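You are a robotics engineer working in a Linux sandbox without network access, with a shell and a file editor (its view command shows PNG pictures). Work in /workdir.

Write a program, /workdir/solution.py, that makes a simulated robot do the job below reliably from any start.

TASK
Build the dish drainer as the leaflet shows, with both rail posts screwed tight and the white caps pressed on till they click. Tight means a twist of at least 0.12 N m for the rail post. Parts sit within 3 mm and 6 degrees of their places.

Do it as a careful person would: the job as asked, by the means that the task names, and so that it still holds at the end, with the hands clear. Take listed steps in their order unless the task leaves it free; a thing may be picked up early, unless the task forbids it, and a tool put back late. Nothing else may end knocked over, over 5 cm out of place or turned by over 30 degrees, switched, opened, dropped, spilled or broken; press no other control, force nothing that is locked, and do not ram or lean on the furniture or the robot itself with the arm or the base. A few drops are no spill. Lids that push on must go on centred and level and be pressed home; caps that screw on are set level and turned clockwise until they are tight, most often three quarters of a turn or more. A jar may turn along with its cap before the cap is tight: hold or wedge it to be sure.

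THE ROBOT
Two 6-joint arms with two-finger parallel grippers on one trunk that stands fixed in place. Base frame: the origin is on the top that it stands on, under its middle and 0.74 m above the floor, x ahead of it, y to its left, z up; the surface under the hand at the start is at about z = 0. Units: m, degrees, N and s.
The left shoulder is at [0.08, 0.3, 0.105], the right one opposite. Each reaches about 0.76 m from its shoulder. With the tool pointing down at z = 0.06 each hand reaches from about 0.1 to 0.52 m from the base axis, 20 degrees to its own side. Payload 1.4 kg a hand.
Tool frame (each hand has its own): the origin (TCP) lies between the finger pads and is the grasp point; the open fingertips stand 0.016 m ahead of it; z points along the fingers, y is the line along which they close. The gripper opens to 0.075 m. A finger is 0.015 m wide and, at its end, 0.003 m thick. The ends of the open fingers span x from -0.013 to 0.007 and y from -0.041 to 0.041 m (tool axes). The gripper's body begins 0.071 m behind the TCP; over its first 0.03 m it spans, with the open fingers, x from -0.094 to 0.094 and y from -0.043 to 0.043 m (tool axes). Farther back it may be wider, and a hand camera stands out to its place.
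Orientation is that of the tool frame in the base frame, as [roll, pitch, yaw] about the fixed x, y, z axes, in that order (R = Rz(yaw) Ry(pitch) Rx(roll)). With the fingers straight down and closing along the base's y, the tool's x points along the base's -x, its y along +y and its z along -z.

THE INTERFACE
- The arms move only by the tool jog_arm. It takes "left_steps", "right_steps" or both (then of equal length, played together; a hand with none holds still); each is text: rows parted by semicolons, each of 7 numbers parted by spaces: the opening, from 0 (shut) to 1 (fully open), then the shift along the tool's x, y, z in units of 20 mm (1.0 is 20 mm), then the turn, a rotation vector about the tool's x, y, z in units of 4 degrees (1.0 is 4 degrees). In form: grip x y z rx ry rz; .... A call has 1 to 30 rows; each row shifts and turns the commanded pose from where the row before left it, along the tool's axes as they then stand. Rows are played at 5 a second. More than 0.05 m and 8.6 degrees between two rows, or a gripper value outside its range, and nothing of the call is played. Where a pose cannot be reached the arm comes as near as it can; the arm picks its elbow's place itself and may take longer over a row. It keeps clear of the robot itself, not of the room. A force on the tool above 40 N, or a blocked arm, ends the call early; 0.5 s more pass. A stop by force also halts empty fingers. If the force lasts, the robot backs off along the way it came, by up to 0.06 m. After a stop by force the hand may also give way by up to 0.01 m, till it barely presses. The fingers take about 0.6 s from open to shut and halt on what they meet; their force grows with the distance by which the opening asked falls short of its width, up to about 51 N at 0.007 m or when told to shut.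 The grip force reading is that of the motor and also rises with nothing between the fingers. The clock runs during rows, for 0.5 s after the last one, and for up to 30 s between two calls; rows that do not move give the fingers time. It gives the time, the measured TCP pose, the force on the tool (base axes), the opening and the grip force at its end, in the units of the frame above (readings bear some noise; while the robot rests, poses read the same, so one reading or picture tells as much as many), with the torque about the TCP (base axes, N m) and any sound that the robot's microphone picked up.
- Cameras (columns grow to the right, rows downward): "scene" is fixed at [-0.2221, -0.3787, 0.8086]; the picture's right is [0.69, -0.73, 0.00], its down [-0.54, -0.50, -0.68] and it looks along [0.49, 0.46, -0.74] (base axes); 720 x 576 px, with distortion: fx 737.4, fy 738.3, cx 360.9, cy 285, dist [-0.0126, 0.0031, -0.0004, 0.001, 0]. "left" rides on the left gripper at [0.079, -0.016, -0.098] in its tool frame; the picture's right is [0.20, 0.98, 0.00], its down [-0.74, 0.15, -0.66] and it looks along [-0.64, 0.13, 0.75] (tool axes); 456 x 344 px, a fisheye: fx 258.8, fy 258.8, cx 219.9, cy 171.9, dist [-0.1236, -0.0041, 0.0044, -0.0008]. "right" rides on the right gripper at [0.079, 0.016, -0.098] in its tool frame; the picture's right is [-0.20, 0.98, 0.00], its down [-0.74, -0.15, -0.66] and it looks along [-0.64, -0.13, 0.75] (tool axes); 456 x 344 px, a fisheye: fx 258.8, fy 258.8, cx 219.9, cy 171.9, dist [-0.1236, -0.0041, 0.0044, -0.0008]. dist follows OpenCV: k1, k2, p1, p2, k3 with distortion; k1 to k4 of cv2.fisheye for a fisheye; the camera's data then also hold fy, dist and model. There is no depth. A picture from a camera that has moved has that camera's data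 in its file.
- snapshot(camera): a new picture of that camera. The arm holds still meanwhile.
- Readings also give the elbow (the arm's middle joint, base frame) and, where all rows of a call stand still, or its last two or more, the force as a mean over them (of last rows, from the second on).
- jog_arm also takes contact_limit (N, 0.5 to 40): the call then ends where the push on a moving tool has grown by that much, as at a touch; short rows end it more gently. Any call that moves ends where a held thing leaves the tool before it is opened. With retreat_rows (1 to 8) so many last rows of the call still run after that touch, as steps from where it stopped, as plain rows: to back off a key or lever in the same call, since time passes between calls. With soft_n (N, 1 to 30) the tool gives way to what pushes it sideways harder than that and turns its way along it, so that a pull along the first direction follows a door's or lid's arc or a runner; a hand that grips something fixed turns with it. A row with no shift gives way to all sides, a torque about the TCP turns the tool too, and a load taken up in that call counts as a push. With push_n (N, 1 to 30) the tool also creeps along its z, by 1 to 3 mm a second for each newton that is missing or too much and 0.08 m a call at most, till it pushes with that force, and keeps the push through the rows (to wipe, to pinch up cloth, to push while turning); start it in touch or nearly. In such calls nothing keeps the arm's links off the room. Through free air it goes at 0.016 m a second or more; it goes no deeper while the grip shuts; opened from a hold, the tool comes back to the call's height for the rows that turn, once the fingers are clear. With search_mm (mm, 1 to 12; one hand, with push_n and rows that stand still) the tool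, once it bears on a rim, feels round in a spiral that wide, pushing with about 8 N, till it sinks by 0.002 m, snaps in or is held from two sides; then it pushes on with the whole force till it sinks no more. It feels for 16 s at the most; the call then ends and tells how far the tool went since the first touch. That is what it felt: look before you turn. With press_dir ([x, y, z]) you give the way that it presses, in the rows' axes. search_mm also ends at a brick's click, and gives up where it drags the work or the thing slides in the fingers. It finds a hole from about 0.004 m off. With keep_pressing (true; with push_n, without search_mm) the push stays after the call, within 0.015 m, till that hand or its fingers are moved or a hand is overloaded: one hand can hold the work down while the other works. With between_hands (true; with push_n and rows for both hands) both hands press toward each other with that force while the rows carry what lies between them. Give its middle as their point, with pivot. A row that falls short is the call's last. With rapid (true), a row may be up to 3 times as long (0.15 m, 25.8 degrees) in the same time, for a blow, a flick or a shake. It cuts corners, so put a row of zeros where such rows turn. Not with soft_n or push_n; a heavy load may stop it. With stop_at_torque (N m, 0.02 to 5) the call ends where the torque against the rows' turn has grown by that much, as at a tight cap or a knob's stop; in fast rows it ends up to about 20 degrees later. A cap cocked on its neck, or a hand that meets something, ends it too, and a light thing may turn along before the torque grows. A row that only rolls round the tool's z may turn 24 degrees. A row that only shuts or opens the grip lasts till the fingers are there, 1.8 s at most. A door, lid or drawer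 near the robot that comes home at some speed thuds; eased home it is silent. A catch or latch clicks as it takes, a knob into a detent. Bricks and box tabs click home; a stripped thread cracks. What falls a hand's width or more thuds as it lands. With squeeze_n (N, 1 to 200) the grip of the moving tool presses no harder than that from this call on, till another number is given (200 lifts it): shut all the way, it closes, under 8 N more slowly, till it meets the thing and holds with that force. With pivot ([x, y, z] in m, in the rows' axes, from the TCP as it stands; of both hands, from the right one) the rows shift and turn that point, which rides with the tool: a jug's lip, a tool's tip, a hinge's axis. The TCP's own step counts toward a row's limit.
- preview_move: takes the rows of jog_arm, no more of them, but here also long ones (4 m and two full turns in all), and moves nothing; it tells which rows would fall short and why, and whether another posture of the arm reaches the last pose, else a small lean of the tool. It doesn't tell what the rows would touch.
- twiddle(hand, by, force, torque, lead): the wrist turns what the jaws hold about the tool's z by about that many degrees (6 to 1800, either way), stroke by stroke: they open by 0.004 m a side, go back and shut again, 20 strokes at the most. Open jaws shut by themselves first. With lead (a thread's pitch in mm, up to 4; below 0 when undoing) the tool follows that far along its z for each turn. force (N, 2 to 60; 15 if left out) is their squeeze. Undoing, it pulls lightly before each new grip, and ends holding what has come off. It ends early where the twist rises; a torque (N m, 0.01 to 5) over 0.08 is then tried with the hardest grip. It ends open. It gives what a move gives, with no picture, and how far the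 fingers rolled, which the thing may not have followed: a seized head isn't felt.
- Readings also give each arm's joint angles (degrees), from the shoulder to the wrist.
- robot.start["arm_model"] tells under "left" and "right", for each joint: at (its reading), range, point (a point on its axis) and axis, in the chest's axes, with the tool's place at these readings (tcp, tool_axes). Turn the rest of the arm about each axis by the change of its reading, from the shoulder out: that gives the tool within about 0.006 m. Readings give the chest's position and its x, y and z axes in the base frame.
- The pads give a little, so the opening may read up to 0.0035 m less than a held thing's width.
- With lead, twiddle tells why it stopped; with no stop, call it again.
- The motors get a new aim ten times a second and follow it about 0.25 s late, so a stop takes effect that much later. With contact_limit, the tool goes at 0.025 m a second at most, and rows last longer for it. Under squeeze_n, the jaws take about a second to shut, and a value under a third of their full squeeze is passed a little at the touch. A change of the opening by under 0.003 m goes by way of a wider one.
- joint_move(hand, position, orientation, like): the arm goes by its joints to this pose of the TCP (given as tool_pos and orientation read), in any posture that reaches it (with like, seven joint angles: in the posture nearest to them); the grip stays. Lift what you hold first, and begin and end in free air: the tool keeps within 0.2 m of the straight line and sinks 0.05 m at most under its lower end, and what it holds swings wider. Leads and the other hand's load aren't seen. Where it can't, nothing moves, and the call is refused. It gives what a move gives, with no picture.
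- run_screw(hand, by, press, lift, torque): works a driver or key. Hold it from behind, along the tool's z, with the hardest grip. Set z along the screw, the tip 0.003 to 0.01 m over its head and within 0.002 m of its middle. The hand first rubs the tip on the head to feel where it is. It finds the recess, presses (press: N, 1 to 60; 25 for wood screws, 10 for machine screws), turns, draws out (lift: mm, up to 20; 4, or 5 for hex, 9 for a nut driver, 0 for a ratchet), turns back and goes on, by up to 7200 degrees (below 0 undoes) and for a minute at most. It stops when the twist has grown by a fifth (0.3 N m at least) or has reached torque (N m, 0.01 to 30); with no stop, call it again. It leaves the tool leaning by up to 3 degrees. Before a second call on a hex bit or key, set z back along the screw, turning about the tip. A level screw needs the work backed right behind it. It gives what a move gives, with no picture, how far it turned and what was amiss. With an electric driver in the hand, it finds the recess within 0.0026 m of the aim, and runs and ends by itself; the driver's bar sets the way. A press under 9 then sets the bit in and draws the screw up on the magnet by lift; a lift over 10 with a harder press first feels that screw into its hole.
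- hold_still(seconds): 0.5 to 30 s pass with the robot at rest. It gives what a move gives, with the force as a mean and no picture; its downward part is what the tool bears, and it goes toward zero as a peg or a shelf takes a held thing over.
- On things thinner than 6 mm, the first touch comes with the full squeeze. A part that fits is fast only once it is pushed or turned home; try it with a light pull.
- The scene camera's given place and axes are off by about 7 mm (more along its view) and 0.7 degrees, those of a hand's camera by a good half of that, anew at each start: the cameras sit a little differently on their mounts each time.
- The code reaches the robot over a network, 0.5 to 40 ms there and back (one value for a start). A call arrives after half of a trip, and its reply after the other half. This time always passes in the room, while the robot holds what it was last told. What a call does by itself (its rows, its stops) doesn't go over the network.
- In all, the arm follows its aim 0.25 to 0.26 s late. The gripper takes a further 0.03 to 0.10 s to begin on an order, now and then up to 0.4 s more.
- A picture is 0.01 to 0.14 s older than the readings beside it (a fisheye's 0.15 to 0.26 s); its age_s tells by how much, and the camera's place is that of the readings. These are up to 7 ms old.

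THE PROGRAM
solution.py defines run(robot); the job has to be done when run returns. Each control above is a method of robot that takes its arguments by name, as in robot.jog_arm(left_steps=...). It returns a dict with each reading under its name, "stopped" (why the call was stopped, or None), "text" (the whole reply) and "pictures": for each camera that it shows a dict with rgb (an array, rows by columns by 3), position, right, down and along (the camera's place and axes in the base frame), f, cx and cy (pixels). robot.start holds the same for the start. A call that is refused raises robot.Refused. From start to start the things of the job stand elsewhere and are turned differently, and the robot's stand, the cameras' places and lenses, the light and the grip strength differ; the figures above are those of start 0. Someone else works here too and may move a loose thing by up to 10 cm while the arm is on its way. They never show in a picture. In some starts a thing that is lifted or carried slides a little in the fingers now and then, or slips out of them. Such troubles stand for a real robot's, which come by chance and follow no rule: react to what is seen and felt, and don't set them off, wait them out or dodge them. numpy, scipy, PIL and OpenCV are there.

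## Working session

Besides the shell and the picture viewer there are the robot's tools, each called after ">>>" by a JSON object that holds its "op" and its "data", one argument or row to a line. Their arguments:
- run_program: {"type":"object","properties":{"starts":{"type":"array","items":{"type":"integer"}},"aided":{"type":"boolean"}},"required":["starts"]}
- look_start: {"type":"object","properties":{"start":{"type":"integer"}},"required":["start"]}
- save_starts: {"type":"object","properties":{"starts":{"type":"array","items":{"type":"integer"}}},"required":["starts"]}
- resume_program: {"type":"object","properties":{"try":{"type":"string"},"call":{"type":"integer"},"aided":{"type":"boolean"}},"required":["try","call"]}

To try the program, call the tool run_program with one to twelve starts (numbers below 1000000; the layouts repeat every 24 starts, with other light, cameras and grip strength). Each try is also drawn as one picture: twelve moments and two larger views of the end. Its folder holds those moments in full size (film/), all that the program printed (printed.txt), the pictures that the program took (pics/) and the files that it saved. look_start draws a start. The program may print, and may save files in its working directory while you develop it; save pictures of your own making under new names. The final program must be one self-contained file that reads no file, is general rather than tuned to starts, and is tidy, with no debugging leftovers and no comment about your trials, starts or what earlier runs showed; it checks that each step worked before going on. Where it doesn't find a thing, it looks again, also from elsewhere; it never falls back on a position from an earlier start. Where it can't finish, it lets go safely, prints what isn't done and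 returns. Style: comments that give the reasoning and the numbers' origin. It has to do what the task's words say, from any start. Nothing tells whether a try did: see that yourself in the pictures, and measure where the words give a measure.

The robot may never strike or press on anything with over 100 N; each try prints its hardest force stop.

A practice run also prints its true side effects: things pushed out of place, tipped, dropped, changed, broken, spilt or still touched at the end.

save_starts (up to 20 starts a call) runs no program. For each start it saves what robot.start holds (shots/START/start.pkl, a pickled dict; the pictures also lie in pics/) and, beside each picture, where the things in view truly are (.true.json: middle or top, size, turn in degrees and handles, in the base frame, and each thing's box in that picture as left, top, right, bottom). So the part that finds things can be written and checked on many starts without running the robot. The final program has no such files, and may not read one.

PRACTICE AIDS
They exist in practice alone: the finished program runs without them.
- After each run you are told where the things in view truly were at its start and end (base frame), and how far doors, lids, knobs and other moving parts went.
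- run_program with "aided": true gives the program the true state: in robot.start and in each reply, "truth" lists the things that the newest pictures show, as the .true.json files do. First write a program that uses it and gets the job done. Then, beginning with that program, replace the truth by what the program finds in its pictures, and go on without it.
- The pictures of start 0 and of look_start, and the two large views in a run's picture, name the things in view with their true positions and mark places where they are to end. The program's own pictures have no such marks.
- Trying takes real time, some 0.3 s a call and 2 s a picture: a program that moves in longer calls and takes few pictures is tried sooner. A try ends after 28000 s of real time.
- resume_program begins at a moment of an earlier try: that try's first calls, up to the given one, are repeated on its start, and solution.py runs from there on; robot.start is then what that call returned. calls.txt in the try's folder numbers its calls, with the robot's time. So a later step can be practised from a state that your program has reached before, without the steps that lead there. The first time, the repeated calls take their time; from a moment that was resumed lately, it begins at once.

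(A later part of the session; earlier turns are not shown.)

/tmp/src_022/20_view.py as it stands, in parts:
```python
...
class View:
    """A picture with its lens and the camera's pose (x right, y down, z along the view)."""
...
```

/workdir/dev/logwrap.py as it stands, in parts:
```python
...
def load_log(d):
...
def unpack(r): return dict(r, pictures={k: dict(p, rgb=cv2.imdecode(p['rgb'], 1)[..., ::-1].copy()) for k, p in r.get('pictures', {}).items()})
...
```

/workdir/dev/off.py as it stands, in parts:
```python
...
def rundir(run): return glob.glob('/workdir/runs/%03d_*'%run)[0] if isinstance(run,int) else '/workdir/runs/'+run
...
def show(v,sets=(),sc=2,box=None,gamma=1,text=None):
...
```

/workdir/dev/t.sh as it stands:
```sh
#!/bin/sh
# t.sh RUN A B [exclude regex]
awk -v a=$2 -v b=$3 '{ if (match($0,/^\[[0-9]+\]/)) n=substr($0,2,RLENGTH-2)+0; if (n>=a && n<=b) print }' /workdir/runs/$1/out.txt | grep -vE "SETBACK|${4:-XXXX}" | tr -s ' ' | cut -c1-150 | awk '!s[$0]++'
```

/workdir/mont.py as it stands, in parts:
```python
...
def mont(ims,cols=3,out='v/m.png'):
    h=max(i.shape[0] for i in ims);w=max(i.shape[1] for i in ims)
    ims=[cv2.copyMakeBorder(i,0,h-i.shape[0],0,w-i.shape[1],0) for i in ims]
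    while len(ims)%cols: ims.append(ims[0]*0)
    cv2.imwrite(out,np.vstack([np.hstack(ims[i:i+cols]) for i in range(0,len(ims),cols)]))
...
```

View /workdir/v/m.png

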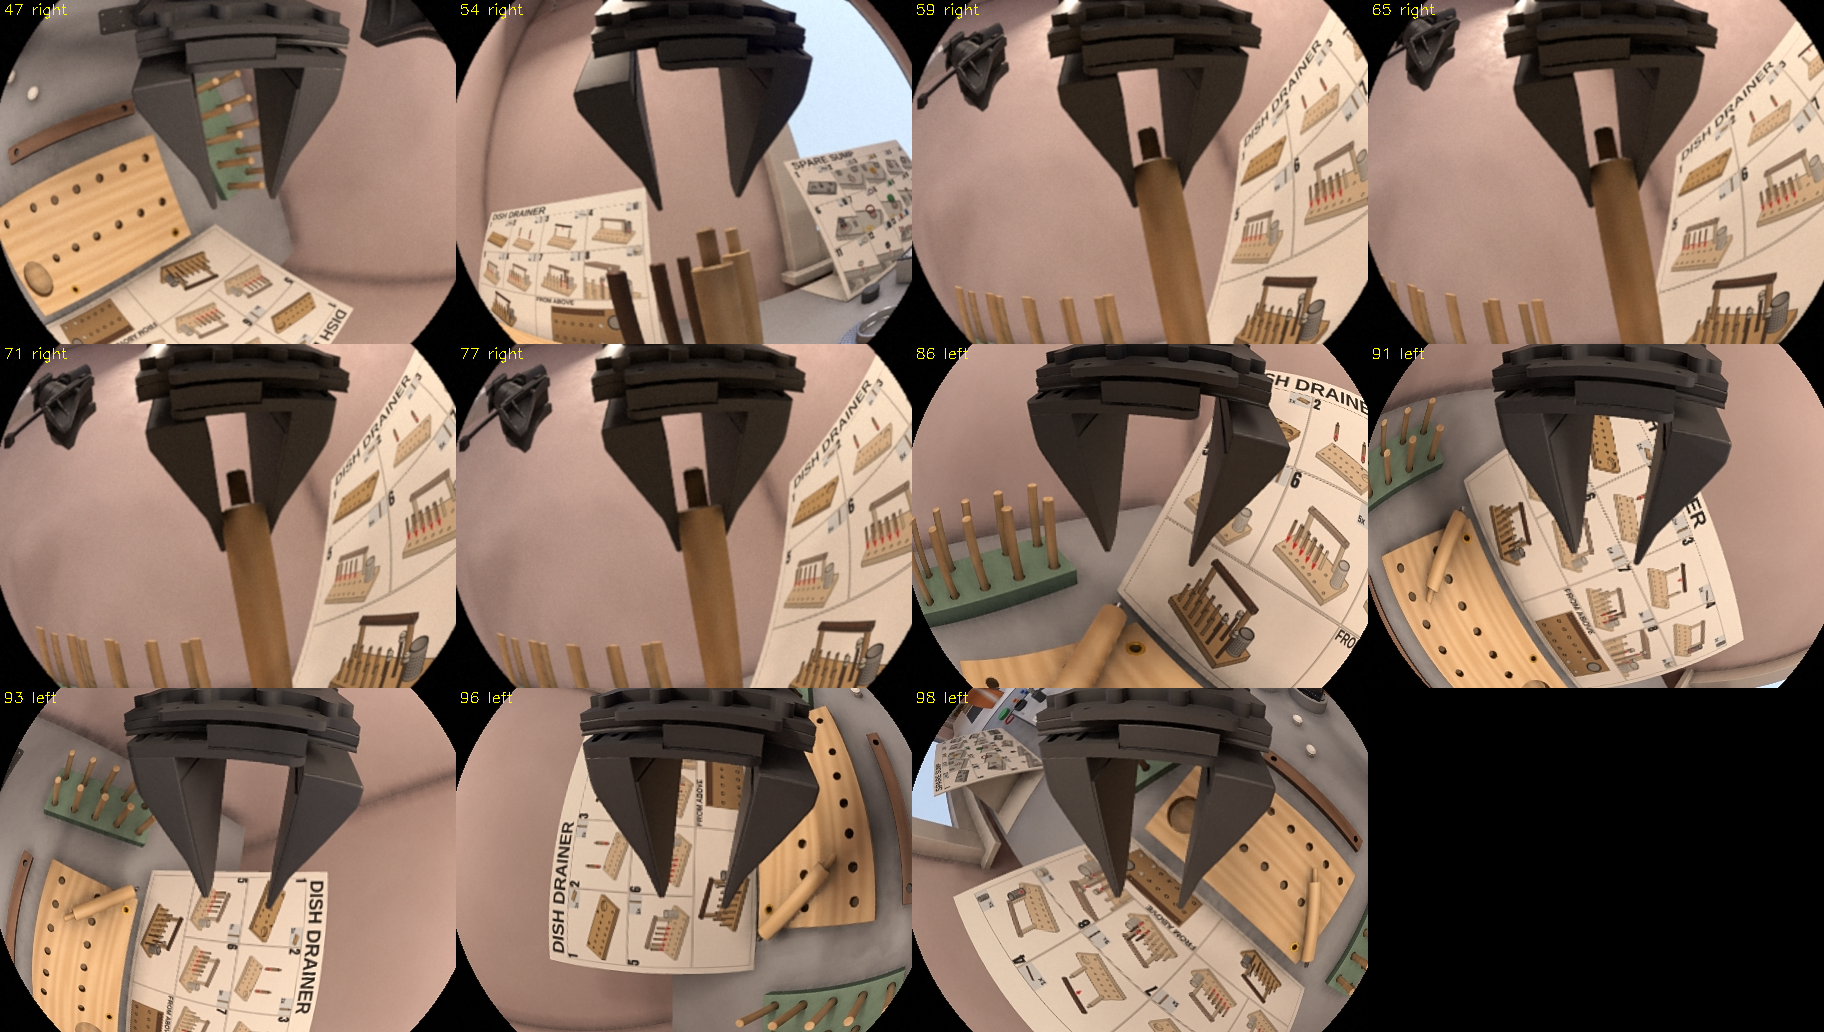

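```bash
cd /workdir && echo ==11; dev/t.sh 023_start11 44 80 "guess|holder \[" | head -30; echo ==23;  dev/t.sh 023_start23 44 90 | head -44; echo ==17; dev/t.sh 023_start17 48 181 "turned| base [0-9]|seated|sight (cap|hol|cl|cu)" | head -50
```

```text
==11
[46] leaflet [0.48 0.1 0. ] 1.73 0.75
[74] no plan [inf, inf, inf, inf] [0.2, 2.9]
Setback: no grasp brings the rail post to its place.
[75] END missing ['rail post', 'rail post', 'cloth rail', 'cutlery cup', 'plate peg', 'plate peg', 'plate peg', 'plate peg', 'plate peg', 'plate peg',
real 280 cpu 38
==23
[46] leaflet [0.47 0.1 0. ] 0.20 0.78
[46] guess holder of the plate pegs 0.48 0.35 [411.86 353.54 10.99] [0. 0. 1.]
[46] guess holder of the plate pegs 0.37 0.35 [ 323.53 -177.85 11. ] [-0. 0. 1.]
[46] holder [ 323.28 -178.09] 164.65 [0. 0.17 0.83 0.38 0.74 0.15 0.7 0.52 0. 0. ]
[46] holder [ 323.28 -178.09] -15.35 [0. 0. 0.52 0.7 0.15 0.74 0.38 0.83 0.17 0. ]
[46] guess holder of the posts 0.36 0.63 [376.62 378.73 11.02] [-0. 0. 1.]
[46] holder [376.12 378.79] 177.21 [0.53 0.53 0.44 0.29 0.23]
[46] holder [376.61 378.77] -2.82 [0.44 0.42 0.24 0.22 0.29]
[46] guess cloth rail 0.80 0.98 [131.84 112.63 8. ] [-0. 0. 1.]
[46] guess cap 0.31 0.95 [376.34 -78.68 8.97] [ 0. -0. 1.]
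[46] guess cap 0.29 0.96 [226.6 10.59 8.98] [-0. 0. 1.]
[46] guess cap 0.29 0.82 [ 61.9 -51.88 8.99] [-0. -0. 1.]
[46] guess plate peg 0.76 0.69 [479.17 18.79 20.15] [-0.07 -0.99 0.13]
[46] guess plate peg 0.39 0.78 [477.09 382.76 29.87] [0.48 0.88 0.04]
[46] guess plate peg 0.39 0.75 [479.8 -21.84 18.75] [ 0.06 -1. -0.08]
[74] guess cutlery cup 0.23 0.80 [ 158.78 -197.85 49.99] [-0. -0. 1.]
[74] locate rail post [290.84 181.06 85.5 ]
[83] guess rail post 0.25 0.78 [ 387.58 -302.46 11. ] [ 0.41 -0.91 0. ]
[83] no plan [inf, inf, inf, inf] [0.2, 1.2]
Setback: no grasp brings the rail post to its place.
[84] END missing ['rail post', 'rail post', 'cloth rail', 'cutlery cup', 'plate peg', 'plate peg', 'plate peg', 'plate peg', 'plate peg', 'plate peg',
real 338 cpu 61
==17
[49] sight rail post 0.45 [ 382.8 -216.51 79.62] [-10.29 0.54] [ 0.01 -0.02]
[50] rail post right pitch 58.00 cost 5.32 [ 382.8 -216.51 79.62] to [424.8 215.58 85.5 ] t 118.20
[52] sight rail post 0.50 [ 381.04 -214.32 79.62] [-1.75 2.23] [ 0.01 -0.06]
[53] at [ 0.29 0.4 -0.51] tips 99.01 [-0.6 -0.8 2.5]
[54] gripped 18.70 54.80
[57] base unseen 0 0
[57] held 0.49 [ 8.74 -30.33 -0.12] [ 0.04 -0.25 18.25]
[57] offer side -1 (-4, 0) give [-7.29 1.83 13.56] [ 5.87 12.62]
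[58] end [-1.63 0.46 -7.06] [11.15 0.33] [-0.08 0.19 3.4 ]
[59] end [ 4.82 1.19 -8.2 ] [11.58 -0.06] [-3.76 0.73 2.4 ]
[60] end [-7.09 -0.48 -7.31] [1.78 0.09] [1.35 0.66 6.2 ]
[63] base unseen 0 0
[63] held 0.65 [-1.89 7.43 -0.98] [-0. -0.86 0.3 ]
[63] offer side -1 (-7, 0) give [-7.52 1.87 14.18] [ 5.91 13.09]
[64] end [-10.46 -0.85 -5.84] [12.5 0.28] [-2.95 0.09 4.2 ]
Setback: the right arm was held up (stopped in row 9 (right hand): the held thing left the tool; the commanded pose is now the measured one).
The rail post has slipped out of the right hand.
[66] locate rail post [408.32 187.76 64.91]
[89] guess rail post 0.70 0.71 [487.49 12.07 20.05] [ 0.11 0.99 -0.07]
[90] rail post right pitch 58.00 cost 5.73 [ 462.42 -207.33 79.54] to [424.8 215.58 85.5 ] t 206.40
[92] sight rail post 0.70 [ 464.46 -206.15 79.8 ] [2.05 1.11] [0.01 0.08]
[93] at [-0.52 -0.17 -0.63] tips 98.21 [-0.4 -1.1 2.1]
[94] gripped 20.70 55.20
[97] base unseen 0 0
[97] held 0.88 [ 1.37 -0.21 0.55] [ 0. 0.4 -0.02]
[97] offer side -1 (-4, 0) give [-6.01 3.04 12.59] [ 5.27 13.06]
[98] end [-3.47 0.78 -2.71] [11.78 -0.25] [-0.68 0.38 4.2 ]
[99] end [ 2.21 2.85 -1.62] [12.19 -0.21] [-6.19 2.74 3. ]
[100] end [ 4.22 -0.61 -5.05] [0.08 0.61] [ 6.47 -2.58 6.7 ]
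[103] base unseen 0 0
[103] held 0.88 [ 0.42 -1.22 -0.18] [-0. -0.42 0.76]
[103] offer side -1 (-7, 0) give [-6.04 3.07 12.53] [ 5.36 13.02]
[104] end [-6.91 -1.41 -2.45] [12.06 1.44] [0.44 0.38 5.3 ]
[105] end [ 4.18 -2.52 -6.54] [11.69 1.44] [-5.3 1.78 1.2 ]
[106] end [ 4.21 -3.18 -11.23] [-0.22 1.14] [ 9.64 -3.84 5.3 ]
[107] started [-3.8 -4.38 1.6 ] [-4. -8.7 4.7]
[108] stroke left 19 42.00
[180] sight rail post 0.64 [487.85 9.75 20.05] [ 0.32 -2.32] [ 6.48 56.8 ]
[180] no plan [inf, inf, inf, inf] [0.4, 0.7]
Setback: no grasp brings the rail post to its place.
[181] END missing ['rail post', 'cloth rail', 'cutlery cup', 'plate peg', 'plate peg', 'plate peg', 'plate peg', 'plate peg', 'plate peg', 'plate peg'
real 583 cpu 37
```

```bash
cd /workdir && dev/t.sh 023_start11 44 80 | head -24;  dev/t.sh 023_start17 44 49; cat > /tmp/a.py <<'E'
exec(open('/workdir/dev/off.py').read())
ims=[]
for run,sel in(('023_start17',(49,52,57,63,70,72,75,77)),):
    for i,(n,kw,r) in enumerate(load_log(rundir(run))):
        if n=='snapshot' and 49<=i<=89: ims.append(show(View(list(unpack(r)['pictures'].values())[0]),sc=1,text=f"{i} {kw['camera']}"))
mont(ims[:12],4)
E
python3 /tmp/a.py
```

```text
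[46] leaflet [0.48 0.1 0. ] 1.73 0.75
[46] guess holder of the plate pegs 0.43 0.73 [314.67 358.71 10.97] [-0. 0. 1.]
[46] holder [314.65 358.74] 20.65 [0.7 0.92 0.86 0.91 0.77 0.92 0.87 0.89 0.95 0.94]
[46] holder [314.65 358.74] -159.35 [0.94 0.95 0.89 0.87 0.92 0.77 0.91 0.86 0.92 0.7 ]
[46] guess holder of the posts 0.53 0.78 [ 377.22 -186.35 11.01] [-0. 0. 1.]
[46] guess holder of the posts 0.15 0.84 [276.69 344.36 11.04] [0. 0. 1.]
[46] holder [276.69 344.35] 20.61 [0.06 0.18 0.14 0.27 0.4 ]
[46] holder [276.69 344.35] -159.39 [0.67 0.54 0.48 0.26 0.1 ]
[46] guess cloth rail 0.79 0.99 [126.91 294.91 8. ] [-0. 0. 1.]
[46] guess cutlery cup 0.23 0.87 [183.37 -98.72 50. ] [ 0. -0. 1.]
[46] guess cap 0.33 0.98 [203.13 85.13 8.98] [-0. 0. 1.]
[46] guess cap 0.31 0.98 [ 177.18 -230.99 9. ] [ 0. -0. 1.]
[46] guess cap 0.29 0.94 [141.14 -25.88 8.99] [-0. -0. 1.]
[46] guess rail post 0.63 0.66 [129.05 297.22 22.08] [-0.02 -1. -0.04]
[74] no plan [inf, inf, inf, inf] [0.2, 2.9]
Setback: no grasp brings the rail post to its place.
[75] END missing ['rail post', 'rail post', 'cloth rail', 'cutlery cup', 'plate peg', 'plate peg', 'plate peg', 'plate peg', 'plate peg', 'plate peg',
real 280 cpu 38
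[46] leaflet [0.48 0.11 0. ] -3.85 0.70
[46] guess holder of the plate pegs 0.48 0.67 [290.81 321.13 11.01] [0. 0. 1.]
[46] holder [290.76 321.12] -3.83 [0.79 0.63 0.81 0.69 0.83 0.83 0.86 0.97 0.91 0.97]
[46] holder [290.76 321.12] 176.17 [0.97 0.91 0.97 0.86 0.83 0.83 0.69 0.81 0.63 0.79]
[46] guess holder of the posts 0.47 0.79 [ 424.3 -187.41 11.03] [0. 0. 1.]
[46] holder [ 424.27 -187.42] 7.96 [0.74 0.82 0.98 0.85 0.94]
[46] holder [ 424.35 -187.29] -172.03 [0.41 0.12 0.41 0.41 0.34]
[46] guess cloth rail 0.52 0.95 [184.53 433.61 8.01] [0. 0. 1.]
[46] guess cutlery cup 0.33 0.88 [ 57.02 -108.05 50.03] [-0. -0. 1.]
[46] guess cap 0.35 0.95 [208.43 -24.78 8.98] [0. 0. 1.]
[46] guess cap 0.33 0.97 [218.05 145.75 8.97] [0. 0. 1.]
[46] guess cap 0.31 0.96 [157.5 49.82 8.98] [-0. 0. 1.]
[47] rail post right pitch 58.00 cost 5.33 [ 393.1 -217.02 79.57] to [424.8 215.58 85.5 ] t 102.20
[49] sight holder of the posts nan [ 424.28 -187.42 11.05] [0. 0.] [0.02 0.01]
[49] sight rail post 0.45 [ 382.8 -216.51 79.62] [-10.29 0.54] [ 0.01 -0.02]
```

View /workdir/v/m.png

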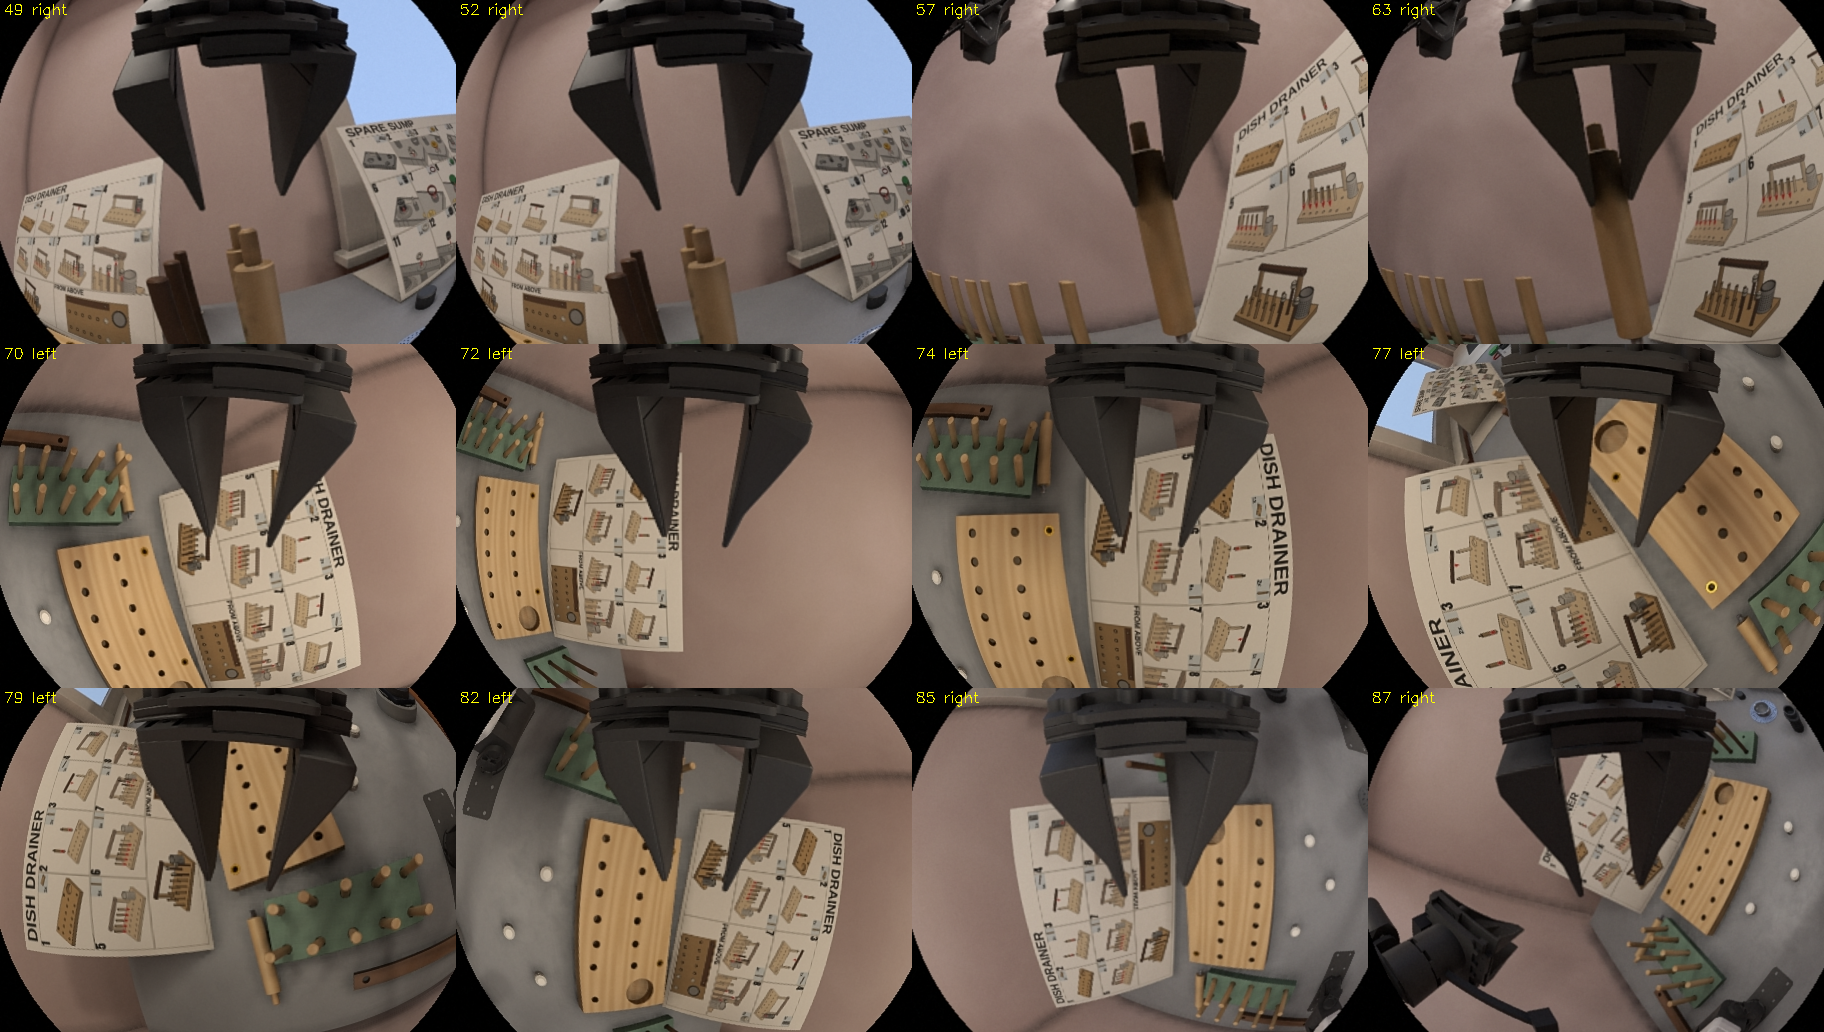

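```bash
cd /workdir && wc -l src/*.py && cat build.sh
```

```text
    96 src/10_geom.py
   151 src/20_view.py
   282 src/30_arm.py
   154 src/40_base.py
   185 src/50_parts.py
   188 src/60_world.py
   199 src/70_find.py
   214 src/75_survey.py
   205 src/80_plan.py
   226 src/85_fit.py
   104 src/90_job.py
  2004 total
#!/bin/sh
cd /workdir; if [ -n "$1" ]; then cat src/*.py dev/logwrap.py "$@" > solution.py; else cat src/*.py > solution.py; fi; python3 -m py_compile solution.py
```

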